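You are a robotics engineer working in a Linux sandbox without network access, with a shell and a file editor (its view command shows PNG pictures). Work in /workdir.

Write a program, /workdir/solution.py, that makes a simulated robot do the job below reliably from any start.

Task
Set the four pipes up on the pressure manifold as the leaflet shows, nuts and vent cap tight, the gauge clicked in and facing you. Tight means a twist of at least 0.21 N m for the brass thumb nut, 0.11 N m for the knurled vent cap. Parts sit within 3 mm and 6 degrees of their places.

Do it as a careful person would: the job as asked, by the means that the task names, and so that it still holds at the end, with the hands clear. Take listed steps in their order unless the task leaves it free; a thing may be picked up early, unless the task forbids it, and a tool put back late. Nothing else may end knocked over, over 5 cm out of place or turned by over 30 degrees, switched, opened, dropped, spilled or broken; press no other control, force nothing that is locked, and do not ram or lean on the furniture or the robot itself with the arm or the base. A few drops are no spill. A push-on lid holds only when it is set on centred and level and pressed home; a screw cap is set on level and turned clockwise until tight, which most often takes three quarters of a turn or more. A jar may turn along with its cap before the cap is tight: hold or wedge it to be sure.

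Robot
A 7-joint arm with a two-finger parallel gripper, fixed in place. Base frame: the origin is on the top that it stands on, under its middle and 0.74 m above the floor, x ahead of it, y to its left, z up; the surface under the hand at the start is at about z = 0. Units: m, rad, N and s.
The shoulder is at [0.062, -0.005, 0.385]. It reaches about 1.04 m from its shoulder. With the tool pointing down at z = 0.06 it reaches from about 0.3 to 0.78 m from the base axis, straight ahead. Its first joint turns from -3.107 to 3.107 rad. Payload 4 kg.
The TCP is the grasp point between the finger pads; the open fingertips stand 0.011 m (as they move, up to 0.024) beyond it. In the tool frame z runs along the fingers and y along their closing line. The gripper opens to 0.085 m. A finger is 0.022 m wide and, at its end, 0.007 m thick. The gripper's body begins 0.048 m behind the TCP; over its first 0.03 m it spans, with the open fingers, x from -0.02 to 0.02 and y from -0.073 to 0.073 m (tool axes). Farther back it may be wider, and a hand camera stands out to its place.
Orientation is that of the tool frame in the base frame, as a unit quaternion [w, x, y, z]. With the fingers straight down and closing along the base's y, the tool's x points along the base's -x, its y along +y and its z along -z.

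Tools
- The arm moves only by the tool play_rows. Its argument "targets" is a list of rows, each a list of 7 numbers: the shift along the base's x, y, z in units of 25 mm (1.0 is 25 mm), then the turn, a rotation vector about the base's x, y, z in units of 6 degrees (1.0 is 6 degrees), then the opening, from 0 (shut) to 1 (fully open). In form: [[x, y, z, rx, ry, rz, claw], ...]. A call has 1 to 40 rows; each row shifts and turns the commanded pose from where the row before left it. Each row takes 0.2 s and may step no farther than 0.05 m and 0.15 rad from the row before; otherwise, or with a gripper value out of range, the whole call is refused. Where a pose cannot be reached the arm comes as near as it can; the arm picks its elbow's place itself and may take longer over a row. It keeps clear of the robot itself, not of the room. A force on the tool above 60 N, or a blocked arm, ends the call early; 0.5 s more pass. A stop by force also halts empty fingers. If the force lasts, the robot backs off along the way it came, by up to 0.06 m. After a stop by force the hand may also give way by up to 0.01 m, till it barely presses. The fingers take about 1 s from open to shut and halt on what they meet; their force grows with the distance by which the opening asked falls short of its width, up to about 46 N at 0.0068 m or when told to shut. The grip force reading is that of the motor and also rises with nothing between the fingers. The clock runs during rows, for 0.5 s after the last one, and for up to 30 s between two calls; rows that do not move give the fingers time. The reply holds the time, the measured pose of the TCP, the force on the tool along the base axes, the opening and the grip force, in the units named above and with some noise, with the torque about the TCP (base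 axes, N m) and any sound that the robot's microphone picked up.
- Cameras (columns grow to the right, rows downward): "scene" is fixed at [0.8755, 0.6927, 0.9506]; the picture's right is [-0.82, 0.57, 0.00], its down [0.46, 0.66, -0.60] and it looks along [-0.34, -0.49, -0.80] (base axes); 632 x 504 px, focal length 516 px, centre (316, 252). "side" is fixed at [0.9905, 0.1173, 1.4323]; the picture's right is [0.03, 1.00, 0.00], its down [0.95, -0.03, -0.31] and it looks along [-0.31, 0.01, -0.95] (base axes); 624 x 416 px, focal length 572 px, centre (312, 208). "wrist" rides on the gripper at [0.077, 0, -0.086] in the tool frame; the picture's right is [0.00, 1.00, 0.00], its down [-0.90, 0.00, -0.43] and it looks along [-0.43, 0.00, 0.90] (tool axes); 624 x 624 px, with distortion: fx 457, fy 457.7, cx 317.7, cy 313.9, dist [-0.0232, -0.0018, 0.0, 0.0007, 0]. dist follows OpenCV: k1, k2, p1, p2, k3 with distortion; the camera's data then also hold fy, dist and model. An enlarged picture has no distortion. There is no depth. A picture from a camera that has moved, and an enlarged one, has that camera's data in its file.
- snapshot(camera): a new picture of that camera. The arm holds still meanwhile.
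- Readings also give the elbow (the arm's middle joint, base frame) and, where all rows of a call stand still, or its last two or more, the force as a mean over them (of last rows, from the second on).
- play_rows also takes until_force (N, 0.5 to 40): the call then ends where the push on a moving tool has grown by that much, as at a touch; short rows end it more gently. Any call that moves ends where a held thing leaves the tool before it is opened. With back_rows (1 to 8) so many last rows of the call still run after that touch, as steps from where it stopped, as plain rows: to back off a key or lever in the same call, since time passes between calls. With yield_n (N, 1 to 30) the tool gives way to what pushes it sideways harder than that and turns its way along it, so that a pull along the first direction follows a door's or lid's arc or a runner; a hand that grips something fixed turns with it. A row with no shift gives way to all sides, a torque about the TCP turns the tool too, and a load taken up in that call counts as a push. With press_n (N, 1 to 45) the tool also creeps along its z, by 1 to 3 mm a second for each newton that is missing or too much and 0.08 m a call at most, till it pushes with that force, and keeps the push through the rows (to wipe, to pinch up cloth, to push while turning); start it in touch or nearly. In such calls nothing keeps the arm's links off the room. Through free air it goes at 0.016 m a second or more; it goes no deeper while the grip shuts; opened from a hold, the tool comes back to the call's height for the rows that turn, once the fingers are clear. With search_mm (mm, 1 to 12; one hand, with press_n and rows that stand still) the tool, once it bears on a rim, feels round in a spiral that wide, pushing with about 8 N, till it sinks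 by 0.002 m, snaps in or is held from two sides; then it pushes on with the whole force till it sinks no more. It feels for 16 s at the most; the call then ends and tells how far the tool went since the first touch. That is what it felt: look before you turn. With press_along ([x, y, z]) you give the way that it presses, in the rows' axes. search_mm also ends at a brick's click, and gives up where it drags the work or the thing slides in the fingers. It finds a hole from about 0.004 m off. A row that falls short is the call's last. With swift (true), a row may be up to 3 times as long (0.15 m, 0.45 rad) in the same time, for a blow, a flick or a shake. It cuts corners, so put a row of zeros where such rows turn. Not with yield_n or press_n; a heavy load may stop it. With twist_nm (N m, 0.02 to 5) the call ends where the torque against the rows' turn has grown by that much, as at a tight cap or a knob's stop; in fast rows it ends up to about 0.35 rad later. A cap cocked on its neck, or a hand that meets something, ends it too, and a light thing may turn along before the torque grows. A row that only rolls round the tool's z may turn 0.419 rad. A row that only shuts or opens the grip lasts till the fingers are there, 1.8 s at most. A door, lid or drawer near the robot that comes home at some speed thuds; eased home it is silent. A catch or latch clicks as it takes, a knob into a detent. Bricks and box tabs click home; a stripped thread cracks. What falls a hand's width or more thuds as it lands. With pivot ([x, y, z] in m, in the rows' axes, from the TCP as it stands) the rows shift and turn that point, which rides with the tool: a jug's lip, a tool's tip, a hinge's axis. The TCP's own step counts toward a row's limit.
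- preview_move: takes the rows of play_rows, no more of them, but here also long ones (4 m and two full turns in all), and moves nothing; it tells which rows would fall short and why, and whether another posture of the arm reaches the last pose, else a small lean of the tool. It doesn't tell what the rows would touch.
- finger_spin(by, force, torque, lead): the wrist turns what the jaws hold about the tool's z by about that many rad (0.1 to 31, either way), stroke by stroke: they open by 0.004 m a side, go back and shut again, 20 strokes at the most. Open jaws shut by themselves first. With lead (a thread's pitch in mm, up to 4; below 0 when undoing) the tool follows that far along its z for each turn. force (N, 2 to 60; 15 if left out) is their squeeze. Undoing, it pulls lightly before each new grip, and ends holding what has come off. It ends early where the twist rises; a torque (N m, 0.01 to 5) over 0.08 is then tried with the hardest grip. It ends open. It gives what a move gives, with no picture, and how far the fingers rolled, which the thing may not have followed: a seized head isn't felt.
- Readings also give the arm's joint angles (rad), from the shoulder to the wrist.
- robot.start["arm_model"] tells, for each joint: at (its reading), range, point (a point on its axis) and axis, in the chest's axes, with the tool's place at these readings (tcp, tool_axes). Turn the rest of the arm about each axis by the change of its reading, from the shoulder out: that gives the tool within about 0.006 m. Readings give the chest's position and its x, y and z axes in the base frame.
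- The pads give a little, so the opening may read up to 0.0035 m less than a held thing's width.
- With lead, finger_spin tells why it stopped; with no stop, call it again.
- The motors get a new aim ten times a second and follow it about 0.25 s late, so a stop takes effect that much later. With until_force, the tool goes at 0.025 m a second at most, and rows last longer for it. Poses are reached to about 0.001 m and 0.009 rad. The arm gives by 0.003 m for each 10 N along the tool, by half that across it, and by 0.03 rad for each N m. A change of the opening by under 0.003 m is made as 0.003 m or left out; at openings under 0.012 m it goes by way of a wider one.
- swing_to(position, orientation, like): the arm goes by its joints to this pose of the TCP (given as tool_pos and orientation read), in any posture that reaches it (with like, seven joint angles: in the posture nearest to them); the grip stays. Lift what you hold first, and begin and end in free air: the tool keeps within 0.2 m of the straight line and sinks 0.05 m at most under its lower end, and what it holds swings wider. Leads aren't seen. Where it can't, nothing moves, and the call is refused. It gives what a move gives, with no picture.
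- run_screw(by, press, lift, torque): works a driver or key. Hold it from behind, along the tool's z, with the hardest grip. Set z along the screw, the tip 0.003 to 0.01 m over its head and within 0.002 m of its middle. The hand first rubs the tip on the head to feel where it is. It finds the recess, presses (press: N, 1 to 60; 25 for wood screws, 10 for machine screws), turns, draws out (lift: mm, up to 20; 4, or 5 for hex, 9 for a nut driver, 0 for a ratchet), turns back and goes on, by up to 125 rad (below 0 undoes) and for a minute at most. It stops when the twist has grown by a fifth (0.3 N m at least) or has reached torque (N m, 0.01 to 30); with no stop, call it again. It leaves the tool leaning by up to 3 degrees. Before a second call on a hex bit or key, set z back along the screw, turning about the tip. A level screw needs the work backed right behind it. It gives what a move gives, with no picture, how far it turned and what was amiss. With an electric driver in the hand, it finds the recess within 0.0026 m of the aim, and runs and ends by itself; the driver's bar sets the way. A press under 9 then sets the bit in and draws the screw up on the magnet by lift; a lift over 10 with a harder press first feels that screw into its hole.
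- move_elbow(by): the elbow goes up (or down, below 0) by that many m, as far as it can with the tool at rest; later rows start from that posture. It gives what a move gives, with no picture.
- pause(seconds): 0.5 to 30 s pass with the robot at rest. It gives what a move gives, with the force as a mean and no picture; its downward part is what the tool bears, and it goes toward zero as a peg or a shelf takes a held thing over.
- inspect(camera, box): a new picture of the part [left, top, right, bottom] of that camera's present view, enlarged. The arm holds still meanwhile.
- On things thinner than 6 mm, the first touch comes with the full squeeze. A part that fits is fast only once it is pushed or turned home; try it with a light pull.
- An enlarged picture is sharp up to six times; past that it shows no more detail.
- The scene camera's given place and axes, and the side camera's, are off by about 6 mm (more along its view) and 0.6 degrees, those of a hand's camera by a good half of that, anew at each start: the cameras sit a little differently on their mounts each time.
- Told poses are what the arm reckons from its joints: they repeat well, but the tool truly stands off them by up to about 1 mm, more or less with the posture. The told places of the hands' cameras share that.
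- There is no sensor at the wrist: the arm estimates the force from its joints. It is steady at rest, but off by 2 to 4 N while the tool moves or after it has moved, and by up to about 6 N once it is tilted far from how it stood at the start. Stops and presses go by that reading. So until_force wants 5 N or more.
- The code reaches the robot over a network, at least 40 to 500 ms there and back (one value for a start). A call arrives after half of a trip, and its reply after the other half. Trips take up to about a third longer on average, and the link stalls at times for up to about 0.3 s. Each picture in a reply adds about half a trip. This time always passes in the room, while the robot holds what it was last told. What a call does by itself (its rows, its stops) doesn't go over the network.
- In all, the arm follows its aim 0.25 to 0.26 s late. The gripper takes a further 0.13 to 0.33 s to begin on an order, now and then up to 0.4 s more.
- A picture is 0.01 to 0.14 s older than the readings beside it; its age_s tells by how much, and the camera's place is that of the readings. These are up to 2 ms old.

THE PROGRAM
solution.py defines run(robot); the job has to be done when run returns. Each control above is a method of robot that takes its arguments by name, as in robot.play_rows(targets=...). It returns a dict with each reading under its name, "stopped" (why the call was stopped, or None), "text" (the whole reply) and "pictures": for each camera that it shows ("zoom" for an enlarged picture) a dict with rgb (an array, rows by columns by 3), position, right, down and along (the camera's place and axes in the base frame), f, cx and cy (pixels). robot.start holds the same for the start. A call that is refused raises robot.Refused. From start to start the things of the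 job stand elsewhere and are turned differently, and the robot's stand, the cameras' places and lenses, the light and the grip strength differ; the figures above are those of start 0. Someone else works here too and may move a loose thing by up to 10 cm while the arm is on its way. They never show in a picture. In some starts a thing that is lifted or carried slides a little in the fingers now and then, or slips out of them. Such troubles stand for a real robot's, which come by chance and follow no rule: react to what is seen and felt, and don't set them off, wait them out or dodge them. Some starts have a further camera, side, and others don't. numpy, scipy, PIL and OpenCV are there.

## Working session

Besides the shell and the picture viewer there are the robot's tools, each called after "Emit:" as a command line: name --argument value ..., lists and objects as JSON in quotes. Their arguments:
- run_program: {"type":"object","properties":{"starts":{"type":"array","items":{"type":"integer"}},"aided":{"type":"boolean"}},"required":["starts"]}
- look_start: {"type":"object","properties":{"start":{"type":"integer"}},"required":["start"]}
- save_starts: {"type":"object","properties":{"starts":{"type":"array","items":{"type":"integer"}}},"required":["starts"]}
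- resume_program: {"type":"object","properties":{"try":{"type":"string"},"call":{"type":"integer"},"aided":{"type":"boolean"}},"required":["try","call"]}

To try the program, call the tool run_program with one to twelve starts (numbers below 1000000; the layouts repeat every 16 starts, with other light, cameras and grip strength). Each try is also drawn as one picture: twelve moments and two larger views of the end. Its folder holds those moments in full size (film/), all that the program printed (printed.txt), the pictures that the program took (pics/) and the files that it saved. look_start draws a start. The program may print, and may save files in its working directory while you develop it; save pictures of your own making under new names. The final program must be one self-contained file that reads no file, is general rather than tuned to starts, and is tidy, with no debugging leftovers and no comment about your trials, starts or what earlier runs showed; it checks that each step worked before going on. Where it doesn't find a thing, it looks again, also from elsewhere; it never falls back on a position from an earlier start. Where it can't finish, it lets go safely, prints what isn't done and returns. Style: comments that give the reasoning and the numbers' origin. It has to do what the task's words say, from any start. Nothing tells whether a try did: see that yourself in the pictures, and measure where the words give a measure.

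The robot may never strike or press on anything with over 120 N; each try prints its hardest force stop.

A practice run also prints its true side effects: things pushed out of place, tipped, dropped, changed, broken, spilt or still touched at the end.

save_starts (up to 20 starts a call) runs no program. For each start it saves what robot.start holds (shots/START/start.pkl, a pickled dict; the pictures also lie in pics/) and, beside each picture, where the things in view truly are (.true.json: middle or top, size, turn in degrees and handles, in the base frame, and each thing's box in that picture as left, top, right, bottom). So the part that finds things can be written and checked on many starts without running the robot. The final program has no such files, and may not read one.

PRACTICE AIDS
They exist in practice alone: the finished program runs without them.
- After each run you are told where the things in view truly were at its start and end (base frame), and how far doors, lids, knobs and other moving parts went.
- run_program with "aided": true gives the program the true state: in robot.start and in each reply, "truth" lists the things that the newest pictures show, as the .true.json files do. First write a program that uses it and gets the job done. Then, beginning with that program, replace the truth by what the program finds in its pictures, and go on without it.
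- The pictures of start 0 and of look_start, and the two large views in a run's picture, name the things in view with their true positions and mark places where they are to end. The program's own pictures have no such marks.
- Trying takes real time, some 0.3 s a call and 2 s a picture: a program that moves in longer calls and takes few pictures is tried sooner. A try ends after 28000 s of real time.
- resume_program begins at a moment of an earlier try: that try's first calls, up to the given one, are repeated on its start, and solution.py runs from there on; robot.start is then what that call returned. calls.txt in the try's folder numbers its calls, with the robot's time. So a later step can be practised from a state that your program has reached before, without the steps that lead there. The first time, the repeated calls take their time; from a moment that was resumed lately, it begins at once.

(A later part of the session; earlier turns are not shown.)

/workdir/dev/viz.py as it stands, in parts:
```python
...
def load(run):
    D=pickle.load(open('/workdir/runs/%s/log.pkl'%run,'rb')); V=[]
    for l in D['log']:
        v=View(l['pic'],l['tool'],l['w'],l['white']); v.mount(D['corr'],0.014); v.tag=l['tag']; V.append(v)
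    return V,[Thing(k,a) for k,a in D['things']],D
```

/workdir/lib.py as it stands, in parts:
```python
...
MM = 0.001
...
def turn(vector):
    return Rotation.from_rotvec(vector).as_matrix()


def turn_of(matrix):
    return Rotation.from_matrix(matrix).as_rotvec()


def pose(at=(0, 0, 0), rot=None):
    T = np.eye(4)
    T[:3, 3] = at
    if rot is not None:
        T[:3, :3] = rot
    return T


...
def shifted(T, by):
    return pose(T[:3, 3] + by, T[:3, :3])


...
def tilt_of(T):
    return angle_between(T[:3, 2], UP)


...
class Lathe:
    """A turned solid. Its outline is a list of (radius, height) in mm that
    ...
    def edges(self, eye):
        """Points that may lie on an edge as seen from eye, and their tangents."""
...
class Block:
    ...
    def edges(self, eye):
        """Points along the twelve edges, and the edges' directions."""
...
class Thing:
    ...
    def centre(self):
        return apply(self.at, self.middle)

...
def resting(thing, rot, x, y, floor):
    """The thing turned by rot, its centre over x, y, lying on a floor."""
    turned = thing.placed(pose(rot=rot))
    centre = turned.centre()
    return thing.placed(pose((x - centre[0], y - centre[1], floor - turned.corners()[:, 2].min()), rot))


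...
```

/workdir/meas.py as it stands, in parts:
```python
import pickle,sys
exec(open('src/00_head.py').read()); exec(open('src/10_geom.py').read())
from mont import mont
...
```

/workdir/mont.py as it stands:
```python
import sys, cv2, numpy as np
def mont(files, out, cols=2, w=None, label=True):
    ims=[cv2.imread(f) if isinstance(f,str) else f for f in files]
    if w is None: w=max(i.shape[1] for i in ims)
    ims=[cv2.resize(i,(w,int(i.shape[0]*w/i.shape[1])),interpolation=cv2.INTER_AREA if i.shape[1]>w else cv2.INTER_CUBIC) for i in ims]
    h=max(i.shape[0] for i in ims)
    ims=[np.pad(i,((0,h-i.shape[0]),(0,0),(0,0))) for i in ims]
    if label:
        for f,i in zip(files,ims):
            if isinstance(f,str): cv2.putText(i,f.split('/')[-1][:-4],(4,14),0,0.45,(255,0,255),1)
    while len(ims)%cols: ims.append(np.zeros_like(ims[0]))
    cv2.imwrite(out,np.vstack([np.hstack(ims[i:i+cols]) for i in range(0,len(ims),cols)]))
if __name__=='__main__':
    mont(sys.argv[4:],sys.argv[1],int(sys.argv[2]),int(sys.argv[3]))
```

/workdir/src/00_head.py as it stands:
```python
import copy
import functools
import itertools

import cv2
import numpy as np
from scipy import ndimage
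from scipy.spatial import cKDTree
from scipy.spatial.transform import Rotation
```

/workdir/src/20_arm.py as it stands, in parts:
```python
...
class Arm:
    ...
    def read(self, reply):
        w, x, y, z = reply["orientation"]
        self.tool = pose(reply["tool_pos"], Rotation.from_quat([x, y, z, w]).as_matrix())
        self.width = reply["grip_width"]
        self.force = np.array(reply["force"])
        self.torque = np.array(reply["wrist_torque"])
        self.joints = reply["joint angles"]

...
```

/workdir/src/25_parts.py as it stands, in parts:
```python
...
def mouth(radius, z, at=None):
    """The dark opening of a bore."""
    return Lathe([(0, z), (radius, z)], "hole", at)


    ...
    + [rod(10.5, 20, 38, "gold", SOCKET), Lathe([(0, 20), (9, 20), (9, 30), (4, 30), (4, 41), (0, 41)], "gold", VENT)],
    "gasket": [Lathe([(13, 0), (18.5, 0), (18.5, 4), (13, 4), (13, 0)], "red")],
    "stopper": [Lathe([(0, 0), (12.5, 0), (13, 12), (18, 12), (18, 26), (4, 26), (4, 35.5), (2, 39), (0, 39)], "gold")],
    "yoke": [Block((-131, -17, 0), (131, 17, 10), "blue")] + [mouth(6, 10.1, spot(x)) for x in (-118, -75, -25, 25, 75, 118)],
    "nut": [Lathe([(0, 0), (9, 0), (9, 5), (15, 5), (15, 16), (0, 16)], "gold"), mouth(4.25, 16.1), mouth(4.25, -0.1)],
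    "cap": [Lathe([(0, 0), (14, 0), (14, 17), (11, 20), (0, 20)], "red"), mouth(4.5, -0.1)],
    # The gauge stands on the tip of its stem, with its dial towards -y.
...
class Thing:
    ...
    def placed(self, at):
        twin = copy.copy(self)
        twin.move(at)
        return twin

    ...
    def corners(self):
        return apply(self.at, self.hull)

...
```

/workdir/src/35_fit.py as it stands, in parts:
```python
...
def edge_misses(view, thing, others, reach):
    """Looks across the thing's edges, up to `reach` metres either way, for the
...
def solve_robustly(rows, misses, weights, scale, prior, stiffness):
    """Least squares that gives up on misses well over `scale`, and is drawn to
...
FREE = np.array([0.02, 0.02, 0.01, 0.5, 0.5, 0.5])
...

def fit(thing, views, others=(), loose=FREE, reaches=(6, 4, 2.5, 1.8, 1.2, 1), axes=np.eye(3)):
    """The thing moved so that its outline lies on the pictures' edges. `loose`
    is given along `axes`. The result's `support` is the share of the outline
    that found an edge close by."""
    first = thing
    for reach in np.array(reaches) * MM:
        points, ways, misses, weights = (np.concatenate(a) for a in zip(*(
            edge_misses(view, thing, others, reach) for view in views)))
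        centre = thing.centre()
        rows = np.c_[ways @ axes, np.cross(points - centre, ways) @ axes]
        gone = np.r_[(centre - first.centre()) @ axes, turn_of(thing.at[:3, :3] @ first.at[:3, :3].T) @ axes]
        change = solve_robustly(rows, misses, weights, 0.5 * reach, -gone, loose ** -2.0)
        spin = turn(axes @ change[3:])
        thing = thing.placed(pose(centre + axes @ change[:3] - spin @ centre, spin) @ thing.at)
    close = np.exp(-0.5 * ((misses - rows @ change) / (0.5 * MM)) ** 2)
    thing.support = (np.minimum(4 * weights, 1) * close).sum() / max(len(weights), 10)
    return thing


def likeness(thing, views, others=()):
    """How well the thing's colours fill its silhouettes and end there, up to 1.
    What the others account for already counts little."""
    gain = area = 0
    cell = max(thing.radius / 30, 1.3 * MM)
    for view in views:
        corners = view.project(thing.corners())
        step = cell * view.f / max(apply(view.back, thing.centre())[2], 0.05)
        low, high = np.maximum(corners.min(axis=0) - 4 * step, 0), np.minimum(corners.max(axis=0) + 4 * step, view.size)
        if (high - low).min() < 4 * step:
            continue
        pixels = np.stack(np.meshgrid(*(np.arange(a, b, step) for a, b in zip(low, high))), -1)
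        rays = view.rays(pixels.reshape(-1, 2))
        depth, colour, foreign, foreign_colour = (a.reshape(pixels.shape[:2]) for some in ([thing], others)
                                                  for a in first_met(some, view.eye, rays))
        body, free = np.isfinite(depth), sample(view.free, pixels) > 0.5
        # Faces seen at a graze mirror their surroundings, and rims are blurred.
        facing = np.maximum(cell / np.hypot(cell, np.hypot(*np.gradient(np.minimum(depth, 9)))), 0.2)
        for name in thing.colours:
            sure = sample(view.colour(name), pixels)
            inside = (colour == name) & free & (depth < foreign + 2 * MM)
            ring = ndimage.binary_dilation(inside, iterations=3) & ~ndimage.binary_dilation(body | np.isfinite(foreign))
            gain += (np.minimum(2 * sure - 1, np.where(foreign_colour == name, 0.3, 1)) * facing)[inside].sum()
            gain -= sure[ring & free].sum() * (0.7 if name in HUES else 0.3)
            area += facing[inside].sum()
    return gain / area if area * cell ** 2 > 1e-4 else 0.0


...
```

```bash
cd /workdir && cat src/45_room.py src/50_bench.py dev/survey1.py dev/viz.py /tmp/t8.py build.py
```

```text
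# ---------------------------------------------------------------------------
# Room for the hand
# ---------------------------------------------------------------------------

class Terrain:
    """A height map of the things round a place, widened by several margins.
    The hand always comes and goes straight up and down, so a pose that is over
    the map has a free way too. Things in `near` count without any margin."""

    MARGINS = np.array([20, 12, 8, 6, 4, 3, 2, 1, 0]) * MM

    def __init__(self, things, centre, near=(), half=0.28, step=MM):
        self.step, self.size = step, int(2 * half / step)
        self.low = np.round((np.array(centre[:2]) - half) / step) * step
        self.heights, close = self.map_of(things, centre, half), self.map_of(near, centre, half)
        self.maps = []
        for margin in self.MARGINS:
            disc = cv2.getStructuringElement(cv2.MORPH_ELLIPSE, (2 * int(round(margin / step)) + 1,) * 2)
            self.maps.append(np.maximum(cv2.dilate(self.heights, disc) + margin / 5, close).ravel())

    def map_of(self, things, centre, half):
        heights = np.zeros(self.size ** 2, np.float32)
        for thing in things:
            if np.abs(thing.centre() - centre)[:2].max() < half + thing.radius:
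                xy, top, _ = thing.columns(self.step)
                np.maximum.at(heights, self.cells(xy), top)
        heights = heights.reshape(self.size, self.size)
        heights[[0, -1]] = heights[:, [0, -1]] = 0
        return heights

    def cells(self, points):
        cells = np.clip(np.round((points[..., :2] - self.low) / self.step).astype(int), 0, self.size - 1)
        return cells[..., 0] * self.size + cells[..., 1]

    def room(self, tools, points):
        """The widest margin that the points keep at each tool pose; below 0 where they touch."""
        room = np.full(len(tools), self.MARGINS[0])
        for first in range(0, len(tools), 200):
            some = tools[first:first + 200]
            world = points @ some[:, :3, :3].transpose(0, 2, 1) + some[:, None, :3, 3]
            which, cells, z = first + np.repeat(np.arange(len(some)), len(points)), self.cells(world).ravel(), world[..., 2].ravel()
            for heights, less in zip(self.maps, np.r_[self.MARGINS[1:], -MM]):
                under = z < heights[cells]
                which, cells, z = which[under], cells[under], z[under]
                room[which] = less
        return room

    def shortfall(self, tool, points, floor):
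        """How far the tool has to rise for the points to pass well over everything, and over `floor`."""
        world = apply(tool, points)
        return (np.maximum(self.maps[0][self.cells(world)] + 0.02, floor) - world[:, 2]).max()
# ---------------------------------------------------------------------------
# The bench: what is where, and getting about over it
# ---------------------------------------------------------------------------

PARTS = [("yoke", 1), ("gauge", 1), *((pipe, 1) for pipe in PIPES), ("stopper", 4), ("nut", 2), ("gasket", 4), ("cap", 1)]
# The leaflet, the tallest thing, ends at 0.27 m.
SURVEY_HEIGHT = 0.36
# A pipe on a tray ends at 0.1 m; passing over that clears one that was moved unseen, too.
TRAVEL_FLOOR = 0.12


class Trouble(Exception):
    """A step went wrong in a way that calls for a fresh look."""


class Bench:
    def __init__(self, robot):
        self.arm = Arm(robot)
        self.things = []
        self.held = None  # a Thing, posed in the tool's frame
        self.correction = np.eye(4)

    def one(self, kind):
        return next(thing for thing in self.things if thing.kind == kind)

    def without(self, *some):
        return [thing for thing in self.things if thing not in some]

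    # -- Moving ---------------------------------------------------------------

    def route(self, to, floor=TRAVEL_FLOOR):
        """Rows that swing the hand round to a pose, rising over what is in the way."""
        a, b = self.arm.polar(), to_polar(to)
        stride = 0.025 if self.held else 0.04
        way = np.linalg.norm([b[0] - a[0], (b[1] - a[1]) * max(a[0], b[0]), b[2] - a[2]])
        turning = abs(b[1] - a[1] + b[5] - a[5]) + np.linalg.norm(b[3:5] - a[3:5])
        shares = np.linspace(0, 1, int(max(way / stride, turning / 0.125)) + 2)
        path = [from_polar(a + (b - a) * share) for share in shares]
        terrain = Terrain(self.things, np.zeros(3), half=1.1, step=4 * MM)
        points = hand_points(round(self.arm.opening, 3))
        points = np.r_[points, self.held.corners()] if self.held else points
        rises = np.array([terrain.shortfall(tool, points, floor) for tool in path])
        # The arm cuts corners by about a row, so each rise holds for the next rows too.
        rises = np.maximum(ndimage.maximum_filter1d(rises, 3), 0)
        rises = (rises - 0.7 * stride * np.abs(np.subtract.outer(*[np.arange(len(path))] * 2))).max(axis=1)
        corners = [self.arm.aim] + [raised(tool, rise) for tool, rise in zip(path, rises)] + [to]
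        rows = []
        for k, (start, end) in enumerate(zip(corners, corners[1:])):
            leg = blend(start, end, 0.049, 0.14) if 0 < k < len(path) else blend(start, end, stride)
            rows += leg + [end] * (k in (0, len(path) - 1) and len(leg) > 1)
        return rows

    def travel(self, to, floor=TRAVEL_FLOOR):
        rows = self.route(to, floor)
        if not self.arm.reaches(rows):
            self.arm.call("move_elbow", by=0.3)
            if not self.arm.reaches(rows):
                raise Trouble("the arm doesn't reach")
        stopped = self.arm.follow(rows + [to])
        if stopped:
            raise Trouble(f"stopped on the way: {stopped}")
        self.arm.square_up()

    # -- Looking --------------------------------------------------------------

    def snap(self, point=None, radius=0.0, wide=None):
        """The whole picture, or with a point, the part round it enlarged."""
        box = [0, 0, 624, 624]
        if point is not None:
            half = np.clip(radius * wide.f / np.linalg.norm(point - wide.eye), 52, 312)
            middle = np.clip(wide.project(point), half, 624 - half)
            box = [int(v) for v in (*middle - half, *middle - half)] + np.array([0, 0, 2 * int(half), 2 * int(half)])
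        picture = self.arm.call("inspect", camera="wrist", box=[int(v) for v in box])["pictures"]["zoom"]
        view = View(picture, self.arm.tool, self.arm.width, wide and wide.white)
        self.mount([view])
        return view

    def mount(self, views):
        for view in views:
            view.mount(self.correction, 0.014 if self.things else 0.03)
            for leaflet in (thing for thing in self.things if thing.kind == "leaflet"):
                view.hide(apply(leaflet.at, leaflet.solids[0].corners()), 0.01 * view.f)

    def viewpoints(self, thing, count, distance):
        """Tool poses that show the thing unhidden and from well apart, for little travel."""
        centre, tools = thing.centre(), []
        for slant, azimuth, roll, far in itertools.product(
                (0.15, 0.45, 0.7), np.radians(np.arange(0, 360, 30)), np.radians(np.arange(-90, 91, 30)), (1, 1.25, 1.6)):
            along = turn(UP * azimuth) @ turn((0, slant, 0)) @ -UP
            camera = turn_onto(LENS[:3, 2] * (1, -1, -1), turn(-UP * (azimuth + roll)) @ along)
            rot = turn(UP * (azimuth + roll)) @ camera @ DOWN
            tools.append(pose(centre - far * distance * along - rot @ LENS[:3, 3], rot))
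        tools = np.array(tools)
        tools = tools[in_reach(tools) & (tools[:, 2, 2] < -0.6)]
        terrain = Terrain(self.things, centre, half=0.4, step=4 * MM)
        tools = tools[[terrain.shortfall(tool, hand_points(FULL_OPEN)[::5], TRAVEL_FLOOR) <= 0 for tool in tools]]
        if not len(tools):
            raise Trouble(f"there is no way to look at the {thing.kind}")
        eyes = tools[:, :3, :3] @ LENS[:3, 3] + tools[:, :3, 3]
        ways, spans = unit(eyes - centre), np.linalg.norm(eyes - centre, axis=1)
        corners = thing.corners()[::len(thing.hull) // 8 + 1]
        tall = [other for other in self.without(thing) if other.corners()[:, 2].max() > centre[2] + 0.01]
        hidden = np.mean([np.isfinite(first_met(tall, corner, unit(eyes - corner))[0]) for corner in corners], axis=0)
        polars = np.array([to_polar(tool) for tool in tools])
        costs = 2 * hidden + 4 * spans + 0.4 * np.arccos(-tools[:, 2, 2]) + 0.5 * (ways[:, 2] > 0.95) + 0.05 * polars[:, 5] ** 2
        chosen, roll = [], self.arm.polar()[5]
        for _ in range(count):
            apart = np.arccos(np.clip(ways @ ways[chosen].T, -1, 1)).min(axis=1, initial=0.7)
            chosen.append(np.argmin(costs + 0.1 * np.abs(polars[:, 5] - roll) - 3 * apart))
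            roll = polars[chosen[-1], 5]
        return tools[chosen]

    def views_of(self, thing, count=2, distance=0.25, zoom=True):
        """Whole pictures of the thing's place, and enlarged ones."""
        wide, close = [], []
        for tool in self.viewpoints(thing, count, distance):
            self.travel(tool)
            wide.append(self.snap())
            if zoom:
                close.append(self.snap(thing.centre(), thing.radius + 0.02, wide[-1]))
        return wide, close

    def sweep(self, low, high):
        """Pictures straight down, from two arcs between two azimuths (degrees)."""
        stops = [(0.44, -0.25, a) for a in np.arange(low, high + 1, 15)] + [(0.66, -0.445, a) for a in np.arange(high, low - 1, -15)]
        if abs(self.arm.polar()[1] - np.radians(low)) > abs(self.arm.polar()[1] - np.radians(high)):
            stops = [(radius, lean, low + high - a) for radius, lean, a in stops]
        views = []
        for radius, lean, azimuth in stops:
            # Leaning out by 0.445 rad sets the camera upright.
            self.travel(from_polar([radius, np.radians(azimuth), SURVEY_HEIGHT, 0, lean, 0]), 0.3)
            views.append(self.snap())
        return views

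    def evidence(self, views, centre=None, half=0.18):
        if centre is not None:
            return Evidence(views, centre[:2] - half, centre[:2] + half)
        eyes = np.array([view.eye[:2] for view in views])
        return Evidence(views, eyes.min(axis=0) - 0.3, eyes.max(axis=0) + 0.3)

    def survey(self):
        """Finds everything, and calibrates the camera on the manifold."""
        self.arm.line(raised(self.arm.aim, max(SURVEY_HEIGHT - self.arm.aim[2, 3], 0)))
        self.arm.grip(FULL_OPEN)
        self.arm.square_up()
        views = self.sweep(-90, 90)
        evidence = self.evidence(views)
        self.things = find("manifold", 1, evidence, [], 0.3)
        self.things += find("leaflet", 1, evidence, self.things, 0.2)
        manifold = self.one("manifold")
        near = []
        for roll, lean, height in ((-1.6, 0, 0.3), (-0.8, 0.2, 0.24), (0, -0.3, 0.22), (0.8, 0.2, 0.24), (1.6, 0, 0.3), (0, 0.1, 0.33)):
            tool = from_polar([*to_polar(manifold.at)[:2], height, 0, lean, roll])
            camera = tool @ LENS
            aimed = camera[:3, 3] + camera[:3, 2] * (0.03 - camera[2, 3]) / camera[2, 2]
            tool = shifted(tool, (manifold.at[:3, 3] - aimed) * (1, 1, 0))
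            terrain = Terrain(self.things, tool[:3, 3], half=0.4, step=4 * MM)
            self.travel(raised(tool, max(terrain.shortfall(tool, hand_points(FULL_OPEN), 0), 0)))
            near.append(self.snap())
        both = near + best_views(views, manifold, 5)
        fitted, self.correction = calibrate(both, manifold, np.eye(4), (6, 4, 3, 2, 1.5, 1, 1, 0.7))
        manifold.move(fitted.at)
        return views, near
def run(robot):
    import pickle,time
    b=Bench(robot); log=[]
    snap=b.snap
    def snap2(*a,**k):
        v=snap(*a,**k); log.append(dict(pic=dict(position=v.told[:3,3],right=v.told[:3,0],down=v.told[:3,1],along=v.told[:3,2],f=v.f,cx=v.centre[0]+.5,cy=v.centre[1]+.5,rgb=v.rgb),tool=v.tool,w=v.width,white=v.white,tag=tag[0],q=b.arm.joints)); return v
    b.snap=snap2; tag=['survey']
    try:
        views,near=b.survey()
        c=b.correction; print('corr',np.round(c[:3,3]*1e3,2),np.round(np.degrees(turn_of(c[:3,:3])),2),np.round(b.one('manifold').at[:3,3]*1e3,1),[t.kind for t in b.things])
        b.mount(views+near)
        E=b.evidence(views)
        for kind,n in PARTS:
            f=find(kind,n,E,b.things,0.5); b.things+=f
            print(kind,[(np.round(x.centre()*1e3).astype(int).tolist(),int(np.degrees(tilt_of(x.at))),float(round(x.share,2)),float(round(x.support,2))) for x in f])
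        for k,t in sorted(enumerate(b.things),key=lambda kt:heading(kt[1].centre())):
            if t.kind in('leaflet','manifold'): continue
            tag[0]=k
            try: b.views_of(t)
            except Trouble as e: print(t.kind,e)
        print('clock',b.arm.reply['clock'])
    finally:
        pickle.dump(dict(log=log,things=[(t.kind,t.at) for t in b.things],corr=b.correction),open('log.pkl','wb'))
import sys; sys.path[:0]=['/workdir','/workdir/dev']
from lib import *
from mont import mont
def draw(view,things,others=(),scale=1,crop=None):
    im=cv2.resize(view.rgb[:,:,::-1],None,fx=scale,fy=scale,interpolation=cv2.INTER_CUBIC)
    for t in things:
        try: p,px,n,w,c=outline_in(view,t,[o for o in others if o is not t])
        except Exception as e: continue
        for u in px: cv2.circle(im,tuple(np.round(((u+0.5)*scale-0.5)*16).astype(int)),12,(255,0,255),-1,cv2.LINE_AA,4)
    if crop is not None:
        u=(view.project(crop[0][None])[0]*scale).astype(int); r=int(crop[1]*view.f/apply(view.back,crop[0])[2]*scale)
        im=np.pad(im,((2*r,2*r),(2*r,2*r),(0,0))); u=np.clip(u,-r,im.shape[0]-3*r)
        im=im[u[1]+r:u[1]+3*r,u[0]+r:u[0]+3*r]
    return im
def warp(v,img,o,ex,ey,shape):
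    lens=np.array([[v.f,0,v.centre[0]],[0,v.f,v.centre[1]],[0,0,1]])@v.back[:3]
    G=np.r_[np.c_[ex,ey,o],[[0,0,1]]]
    return cv2.warpPerspective(img,lens@G,shape,flags=cv2.INTER_LINEAR|cv2.WARP_INVERSE_MAP)
def ortho(V,T,w,h,c=0.0005,grid=0.02):
    """mean of views on the xy plane of T, centred; x right, y up"""
    sh=(int(w/c),int(h/c)); o=apply(T,np.array([-w/2,h/2,0])); S=0;N=0
    for v in V:
        f=warp(v,v.free,o,T[:3,0]*c,-T[:3,1]*c,sh)[...,None]; S=S+warp(v,v.rgb,o,T[:3,0]*c,-T[:3,1]*c,sh)*f; N=N+f
    im=np.ascontiguousarray(np.clip(S/(N+1e-6)*1.3,0,255)[:,:,::-1].astype(np.uint8))
    for k in range(-20,21):
        for j in range(-20,21):
            cv2.circle(im,(int(round((w/2+k*grid)/c)),int(round((h/2+j*grid)/c))),2 if k%5==0 and j%5==0 else 1,(0,0,255) if k==0 or j==0 else (0,255,0),-1)
    return im
import pickle
def load(run):
    D=pickle.load(open('/workdir/runs/%s/log.pkl'%run,'rb')); V=[]
    for l in D['log']:
        v=View(l['pic'],l['tool'],l['w'],l['white']); v.mount(D['corr'],0.014); v.tag=l['tag']; V.append(v)
    return V,[Thing(k,a) for k,a in D['things']],D
import sys; sys.path[:0]=['/workdir','/workdir/dev']
from viz import *
V,K,D=load(sys.argv[1]); ims=[]
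for k in map(int,sys.argv[2:]):
    t=K[k]; Z=[v for v in V if v.tag==k and v.f>460]; O=[o for o in K if o is not t]
    if t.kind=='cap': t=resting(t,np.eye(3),*t.centre()[:2],0.008)
    t=fit(t,Z,O,reaches=(4,2.5,1.8,1.2,1,0.7))
    print(k,t.kind,np.round(t.centre()*1e3,1),round(np.degrees(tilt_of(t.at)),1),round(t.support,2),round(likeness(t,Z,O),2))
    for v in Z: ims.append(draw(v,[t],O,1.5,(t.centre(),t.radius*1.05)))
mont(ims,'/workdir/dbg/a.png',4,450)
import sys,glob
# build.py [dev file]: concatenates src/*.py (and a dev tail) into solution.py; also writes lib.py for offline work
parts=[open(f).read().rstrip()+'\n' for f in sorted(glob.glob('/workdir/src/*.py'))]
text='\n\n'.join(parts)
open('/workdir/lib.py','w').write(text)
if len(sys.argv)>1: text+='\n\n'+open(sys.argv[1]).read()
open('/workdir/solution.py','w').write(text)
```

```bash
cd /workdir && ls runs | tail -8 && cat runs/025_start4/printed.txt && python3 build.py dev/survey1.py && python3 - <<'E'
import sys; sys.path[:0]=['/workdir','/workdir/dev']
from viz import *
V,K,D=load('025_start4')
for k,t in enumerate(K): print(k,t.kind,np.round(t.centre()*1e3),round(np.degrees(tilt_of(t.at))))
E
```

```text
023_start14
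023_start15
023_start9
024_start4
025_start4
026_start0
026_start13
026_start2
corr [ 1.6   1.47 -0.06] [ 0.05 -0.04 -0.41] [5.260e+02 2.272e+02 2.000e-01] ['manifold', 'leaflet']
yoke [([501, 446, 25], 0, 1.0, 0.6)]
gauge [([421, 637, 13], 87, 0.94, 0.5)]
blue pipe [([359, -212, 52], 0, 0.93, 0.57)]
green pipe [([571, 42, 44], 0, 0.95, 0.58)]
black pipe [([561, -287, 46], 0, 0.69, 0.47)]
yellow pipe [([305, -230, 45], 0, 0.91, 0.53)]
stopper [([654, 181, 19], 2, 0.94, 0.51), ([454, -158, 27], 2, 0.96, 0.48), ([517, -94, 26], 3, 0.96, 0.46), ([411, -274, 14], 142, 0.84, 0.37)]
nut [([335, 534, 7], 10, 0.93, 0.44), ([541, 498, 14], 6, 0.92, 0.37)]
gasket [([536, -34, 21], 1, 0.96, 0.72), ([396, -34, 21], 1, 0.95, 0.72), ([606, -34, 22], 1, 0.96, 0.71), ([466, -34, 21], 1, 0.94, 0.67)]
cap [([459, 572, 15], 177, 0.98, 0.44)]
clock 271.7
0 manifold [526. 227.  77.] 0
1 leaflet [224. 212. 135.] 0
2 yoke [501. 446.  25.] 0
3 gauge [421. 637.  13.] 87
4 blue pipe [ 359. -212.   52.] 1
5 green pipe [571.  42.  44.] 0
6 black pipe [ 561. -287.   46.] 0
7 yellow pipe [ 305. -230.   45.] 0
8 stopper [654. 181.  19.] 3
9 stopper [ 454. -158.   27.] 3
10 stopper [517. -94.  26.] 3
11 stopper [ 411. -274.   14.] 143
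12 nut [335. 534.   7.] 11
13 nut [541. 498.  14.] 7
14 gasket [536. -34.  21.] 1
15 gasket [396. -34.  21.] 1
16 gasket [606. -34.  22.] 1
17 gasket [466. -34.  21.] 1
18 cap [459. 572.  15.] 178
```

View /workdir/start0/pics/000_scene.png

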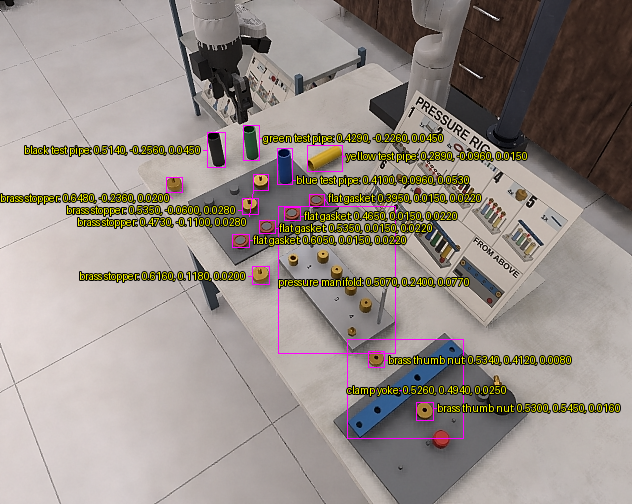

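```bash
cd /workdir && python3 /tmp/t8.py 025_start4 8 11 12 13 18 14
```

```text
8 stopper [654.1 180.4  18.2] 0.6 0.76 0.97
11 stopper [ 410.6 -273.3   15.8] 138.5 0.61 0.94
12 nut [335.8 534.7   7.5] 4.2 0.72 0.95
13 nut [540.6 497.5  13.8] 6.4 0.52 0.94
18 cap [458.4 570.4  17.7] 1.2 0.74 0.98
14 gasket [535.7 -34.9  21.3] 0.2 0.89 0.95
```

View /workdir/dbg/a.png

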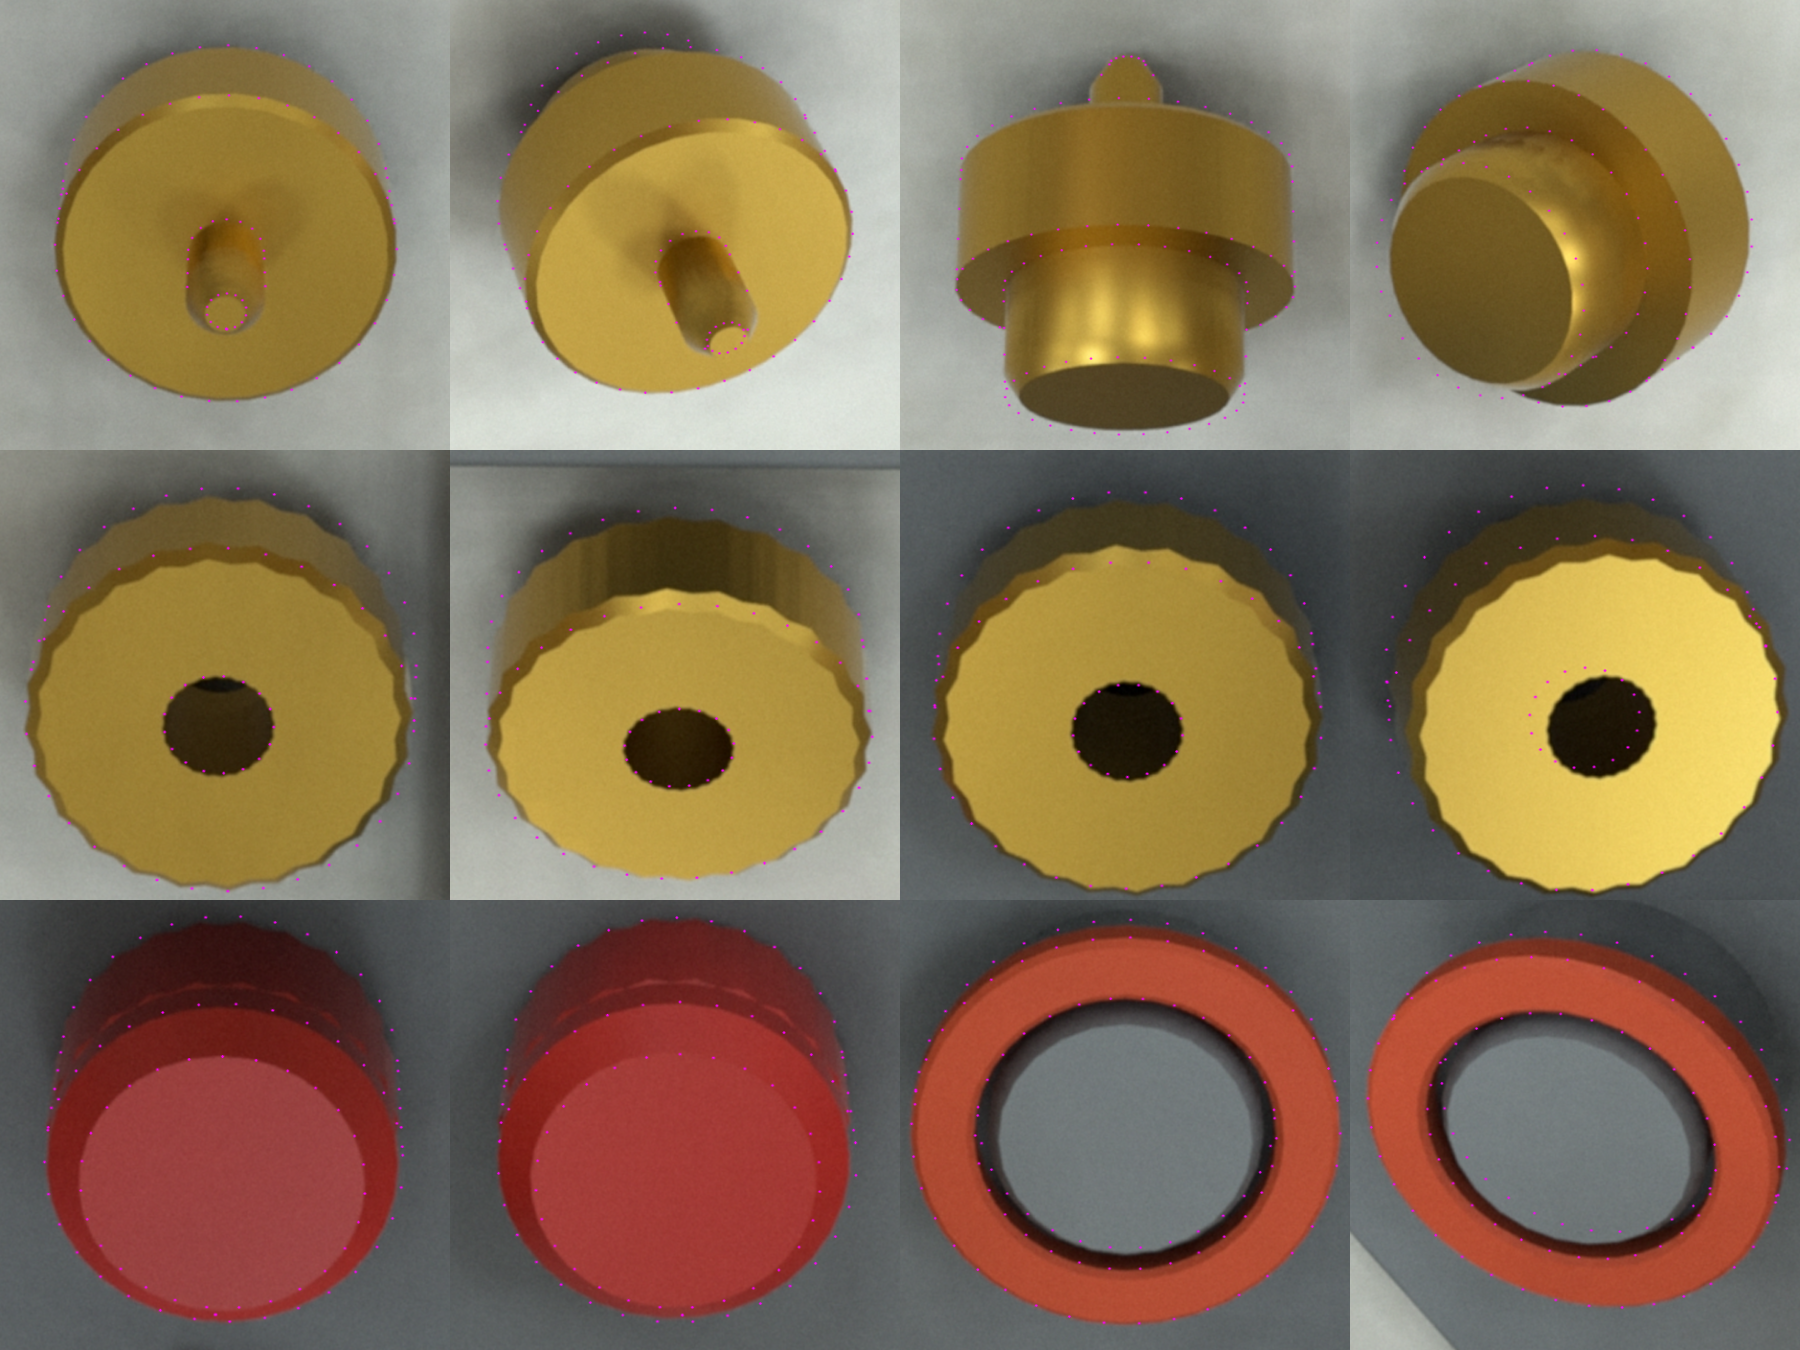

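```bash
cd /workdir && python3 - <<'E'
import re
p='src/25_parts.py'; s=open(p).read()
s=s.replace('''"gasket": [Lathe([(13, 0), (18.5, 0), (18.5, 4), (13, 4), (13, 0)], "red")],''','''"gasket": [Lathe([(13, 0), (18.5, 0), (18.5, 3), (13, 3), (13, 0)], "red")],''')
s=s.replace('''"stopper": [Lathe([(0, 0), (12.5, 0), (13, 12), (18, 12), (18, 26), (4, 26), (4, 35.5), (2, 39), (0, 39)], "gold")],''',
'''"stopper": [Lathe([(0, 0), (11, 0), (12.7, 3), (12.7, 12), (18, 12), (18, 25), (17.1, 26), (4, 26), (4, 36), (2, 39),
                       (0, 39)], "gold")],''')
s=s.replace('''"nut": [Lathe([(0, 0), (9, 0), (9, 5), (15, 5), (15, 16), (0, 16)], "gold"), mouth(4.25, 16.1), mouth(4.25, -0.1)],''',
'''"nut": [Lathe([(0, 0), (9, 0), (9, 5), (14, 5), (14.8, 6), (14.8, 15), (14, 16), (0, 16)], "gold"),
            mouth(4.25, 16.1), mouth(4.25, -0.1)],''')
s=s.replace('''Lathe([(0, 0), (14, 0), (14, 17), (11, 20), (0, 20)], "red")''','''Lathe([(0, 0), (13, 0), (13.8, 1), (13.6, 17), (11, 20), (0, 20)], "red")''')
open(p,'w').write(s)
p='src/35_fit.py'; s=open(p).read()
a=s.index('def fit(thing'); b=s.index('def likeness')
s=s[:a]+'''def fit(thing, views, others=(), loose=FREE, reaches=(6, 4, 2.5, 1.8, 1.2, 1), axes=np.eye(3)):
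    """The thing moved so that its outline lies on the pictures' edges. `loose`
    is given along `axes`. The arm's errors differ from view to view, so each of
    several views may slip by some 0.4 mm. The result's `support` is the share
    of the outline that found an edge close by."""
    first, slips = thing, np.zeros((len(views), 3))
    stiffness = np.r_[loose, np.full(slips.size, 0.4 * MM if len(views) > 1 else 1e-6)] ** -2.0
    for reach in np.array(reaches) * MM:
        found = [edge_misses(view, thing.placed(shifted(thing.at, slip)), others, reach) for view, slip in zip(views, slips)]
        points, ways, misses, weights = (np.concatenate(a) for a in zip(*found))
        centre = thing.centre()
        rows = np.c_[ways @ axes, np.cross(points - centre, ways) @ axes, block_diag(*(each[1] for each in found))]
        gone = np.r_[(centre - first.centre()) @ axes, turn_of(thing.at[:3, :3] @ first.at[:3, :3].T) @ axes, slips.ravel()]
        change = solve_robustly(rows, misses, weights, 0.5 * reach, -gone, stiffness)
        spin = turn(axes @ change[3:6])
        thing = thing.placed(pose(centre + axes @ change[:3] - spin @ centre, spin) @ thing.at)
        slips += change[6:].reshape(-1, 3)
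    close = np.exp(-0.5 * ((misses - rows @ change) / (0.5 * reach)) ** 2)
    thing.support = (np.minimum(4 * weights, 1) * close).sum() / max(len(weights), 10)
    return thing


'''+s[b:]
open(p,'w').write(s)
p='src/00_head.py'; s=open(p).read()
s=s.replace('from scipy.spatial import cKDTree','from scipy.linalg import block_diag\nfrom scipy.spatial import cKDTree')
open(p,'w').write(s)
E
python3 build.py dev/survey1.py
cat > /tmp/t9.py <<'E'
import sys; sys.path[:0]=['/workdir','/workdir/dev']
from viz import *
import collections
R=collections.defaultdict(list)
for run in ['025_start4','026_start0','026_start2','026_start13']:
    V,K,D=load(run)
    for k,t in enumerate(K):
        if t.kind in('manifold','leaflet'): continue
        Z=[v for v in V if v.tag==k and v.f>460]; O=[o for o in K if o is not t]
        if not Z: continue
        if t.kind=='cap': t=resting(t,np.eye(3),*t.centre()[:2],0.008)
        t=fit(t,Z,O,reaches=(4,2.5,1.8,1.2,0.8,0.6,0.6))
        R[t.kind.split()[-1]].append('%.1f/%.1f/%.2f'%(np.degrees(tilt_of(t.at)),t.corners()[:,2].min()*1e3,t.support))
for k,v in R.items(): print(k,' '.join(v))
E
python3 /tmp/t9.py
```

```text
yoke 1.3/19.5/0.65 0.5/19.6/0.69 0.2/20.3/0.63 1.7/19.6/0.70
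gauge 87.4/-0.5/0.64 89.9/7.2/0.73 84.1/0.2/0.67 89.9/8.0/0.71
pipe 0.7/7.4/0.83 0.2/-0.4/0.79 0.1/-0.6/0.78 0.1/-0.7/0.84 0.2/7.4/0.81 0.1/-0.8/0.83 0.1/-0.9/0.84 89.9/-1.5/0.87 0.1/8.3/0.79 0.2/0.0/0.77 0.1/-0.1/0.84 0.2/-0.1/0.88 0.0/7.3/0.87 0.1/-0.7/0.85 0.2/-0.4/0.85 0.1/-0.4/0.88
stopper 0.3/-0.5/0.82 1.8/7.6/0.81 0.3/7.8/0.82 138.4/-0.4/0.84 0.1/-0.3/0.85 0.2/-0.6/0.92 4.3/7.8/0.85 0.4/7.2/0.86 0.1/0.2/0.78 0.3/0.6/0.88 0.4/7.9/0.84 0.4/8.1/0.82 0.2/0.1/0.91 0.3/7.8/0.86 0.3/7.9/0.87 0.4/7.8/0.85
nut 0.5/-0.5/0.85 2.0/7.1/0.76 0.4/-0.4/0.89 1.9/7.1/0.80 0.6/0.3/0.85 10.6/8.1/0.82 49.1/-0.1/0.81 1.1/7.8/0.83
gasket 0.3/20.2/0.92 0.2/20.1/0.93 0.1/20.1/0.93 0.0/19.8/0.93 0.2/20.3/0.92 0.2/20.1/0.93 0.4/20.4/0.92 0.2/20.3/0.96 0.2/20.6/0.92 0.1/20.4/0.92 0.3/20.6/0.92 0.4/20.8/0.94 0.1/20.3/0.92 0.1/20.7/0.94 0.1/20.3/0.93 0.1/20.4/0.94
cap 0.2/8.0/0.78 0.1/7.7/0.87 0.3/8.3/0.87 0.3/8.0/0.84
```

```bash
cd /workdir && sed -i 's/reaches=(4,2.5,1.8,1.2,1,0.7)/reaches=(4,2.5,1.8,1.2,0.8,0.6,0.6)/' /tmp/t8.py && python3 /tmp/t8.py 026_start0 10 13 3 2
```

```text
10 stopper [ 472.7 -109.8   28.1] 4.3 0.85 0.97
13 nut [530.3 544.7  15.4] 1.9 0.8 0.97
3 gauge [394.5 602.7  17.2] 89.9 0.73 0.95
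2 yoke [526.8 493.4  25.1] 0.5 0.69 1.0
```

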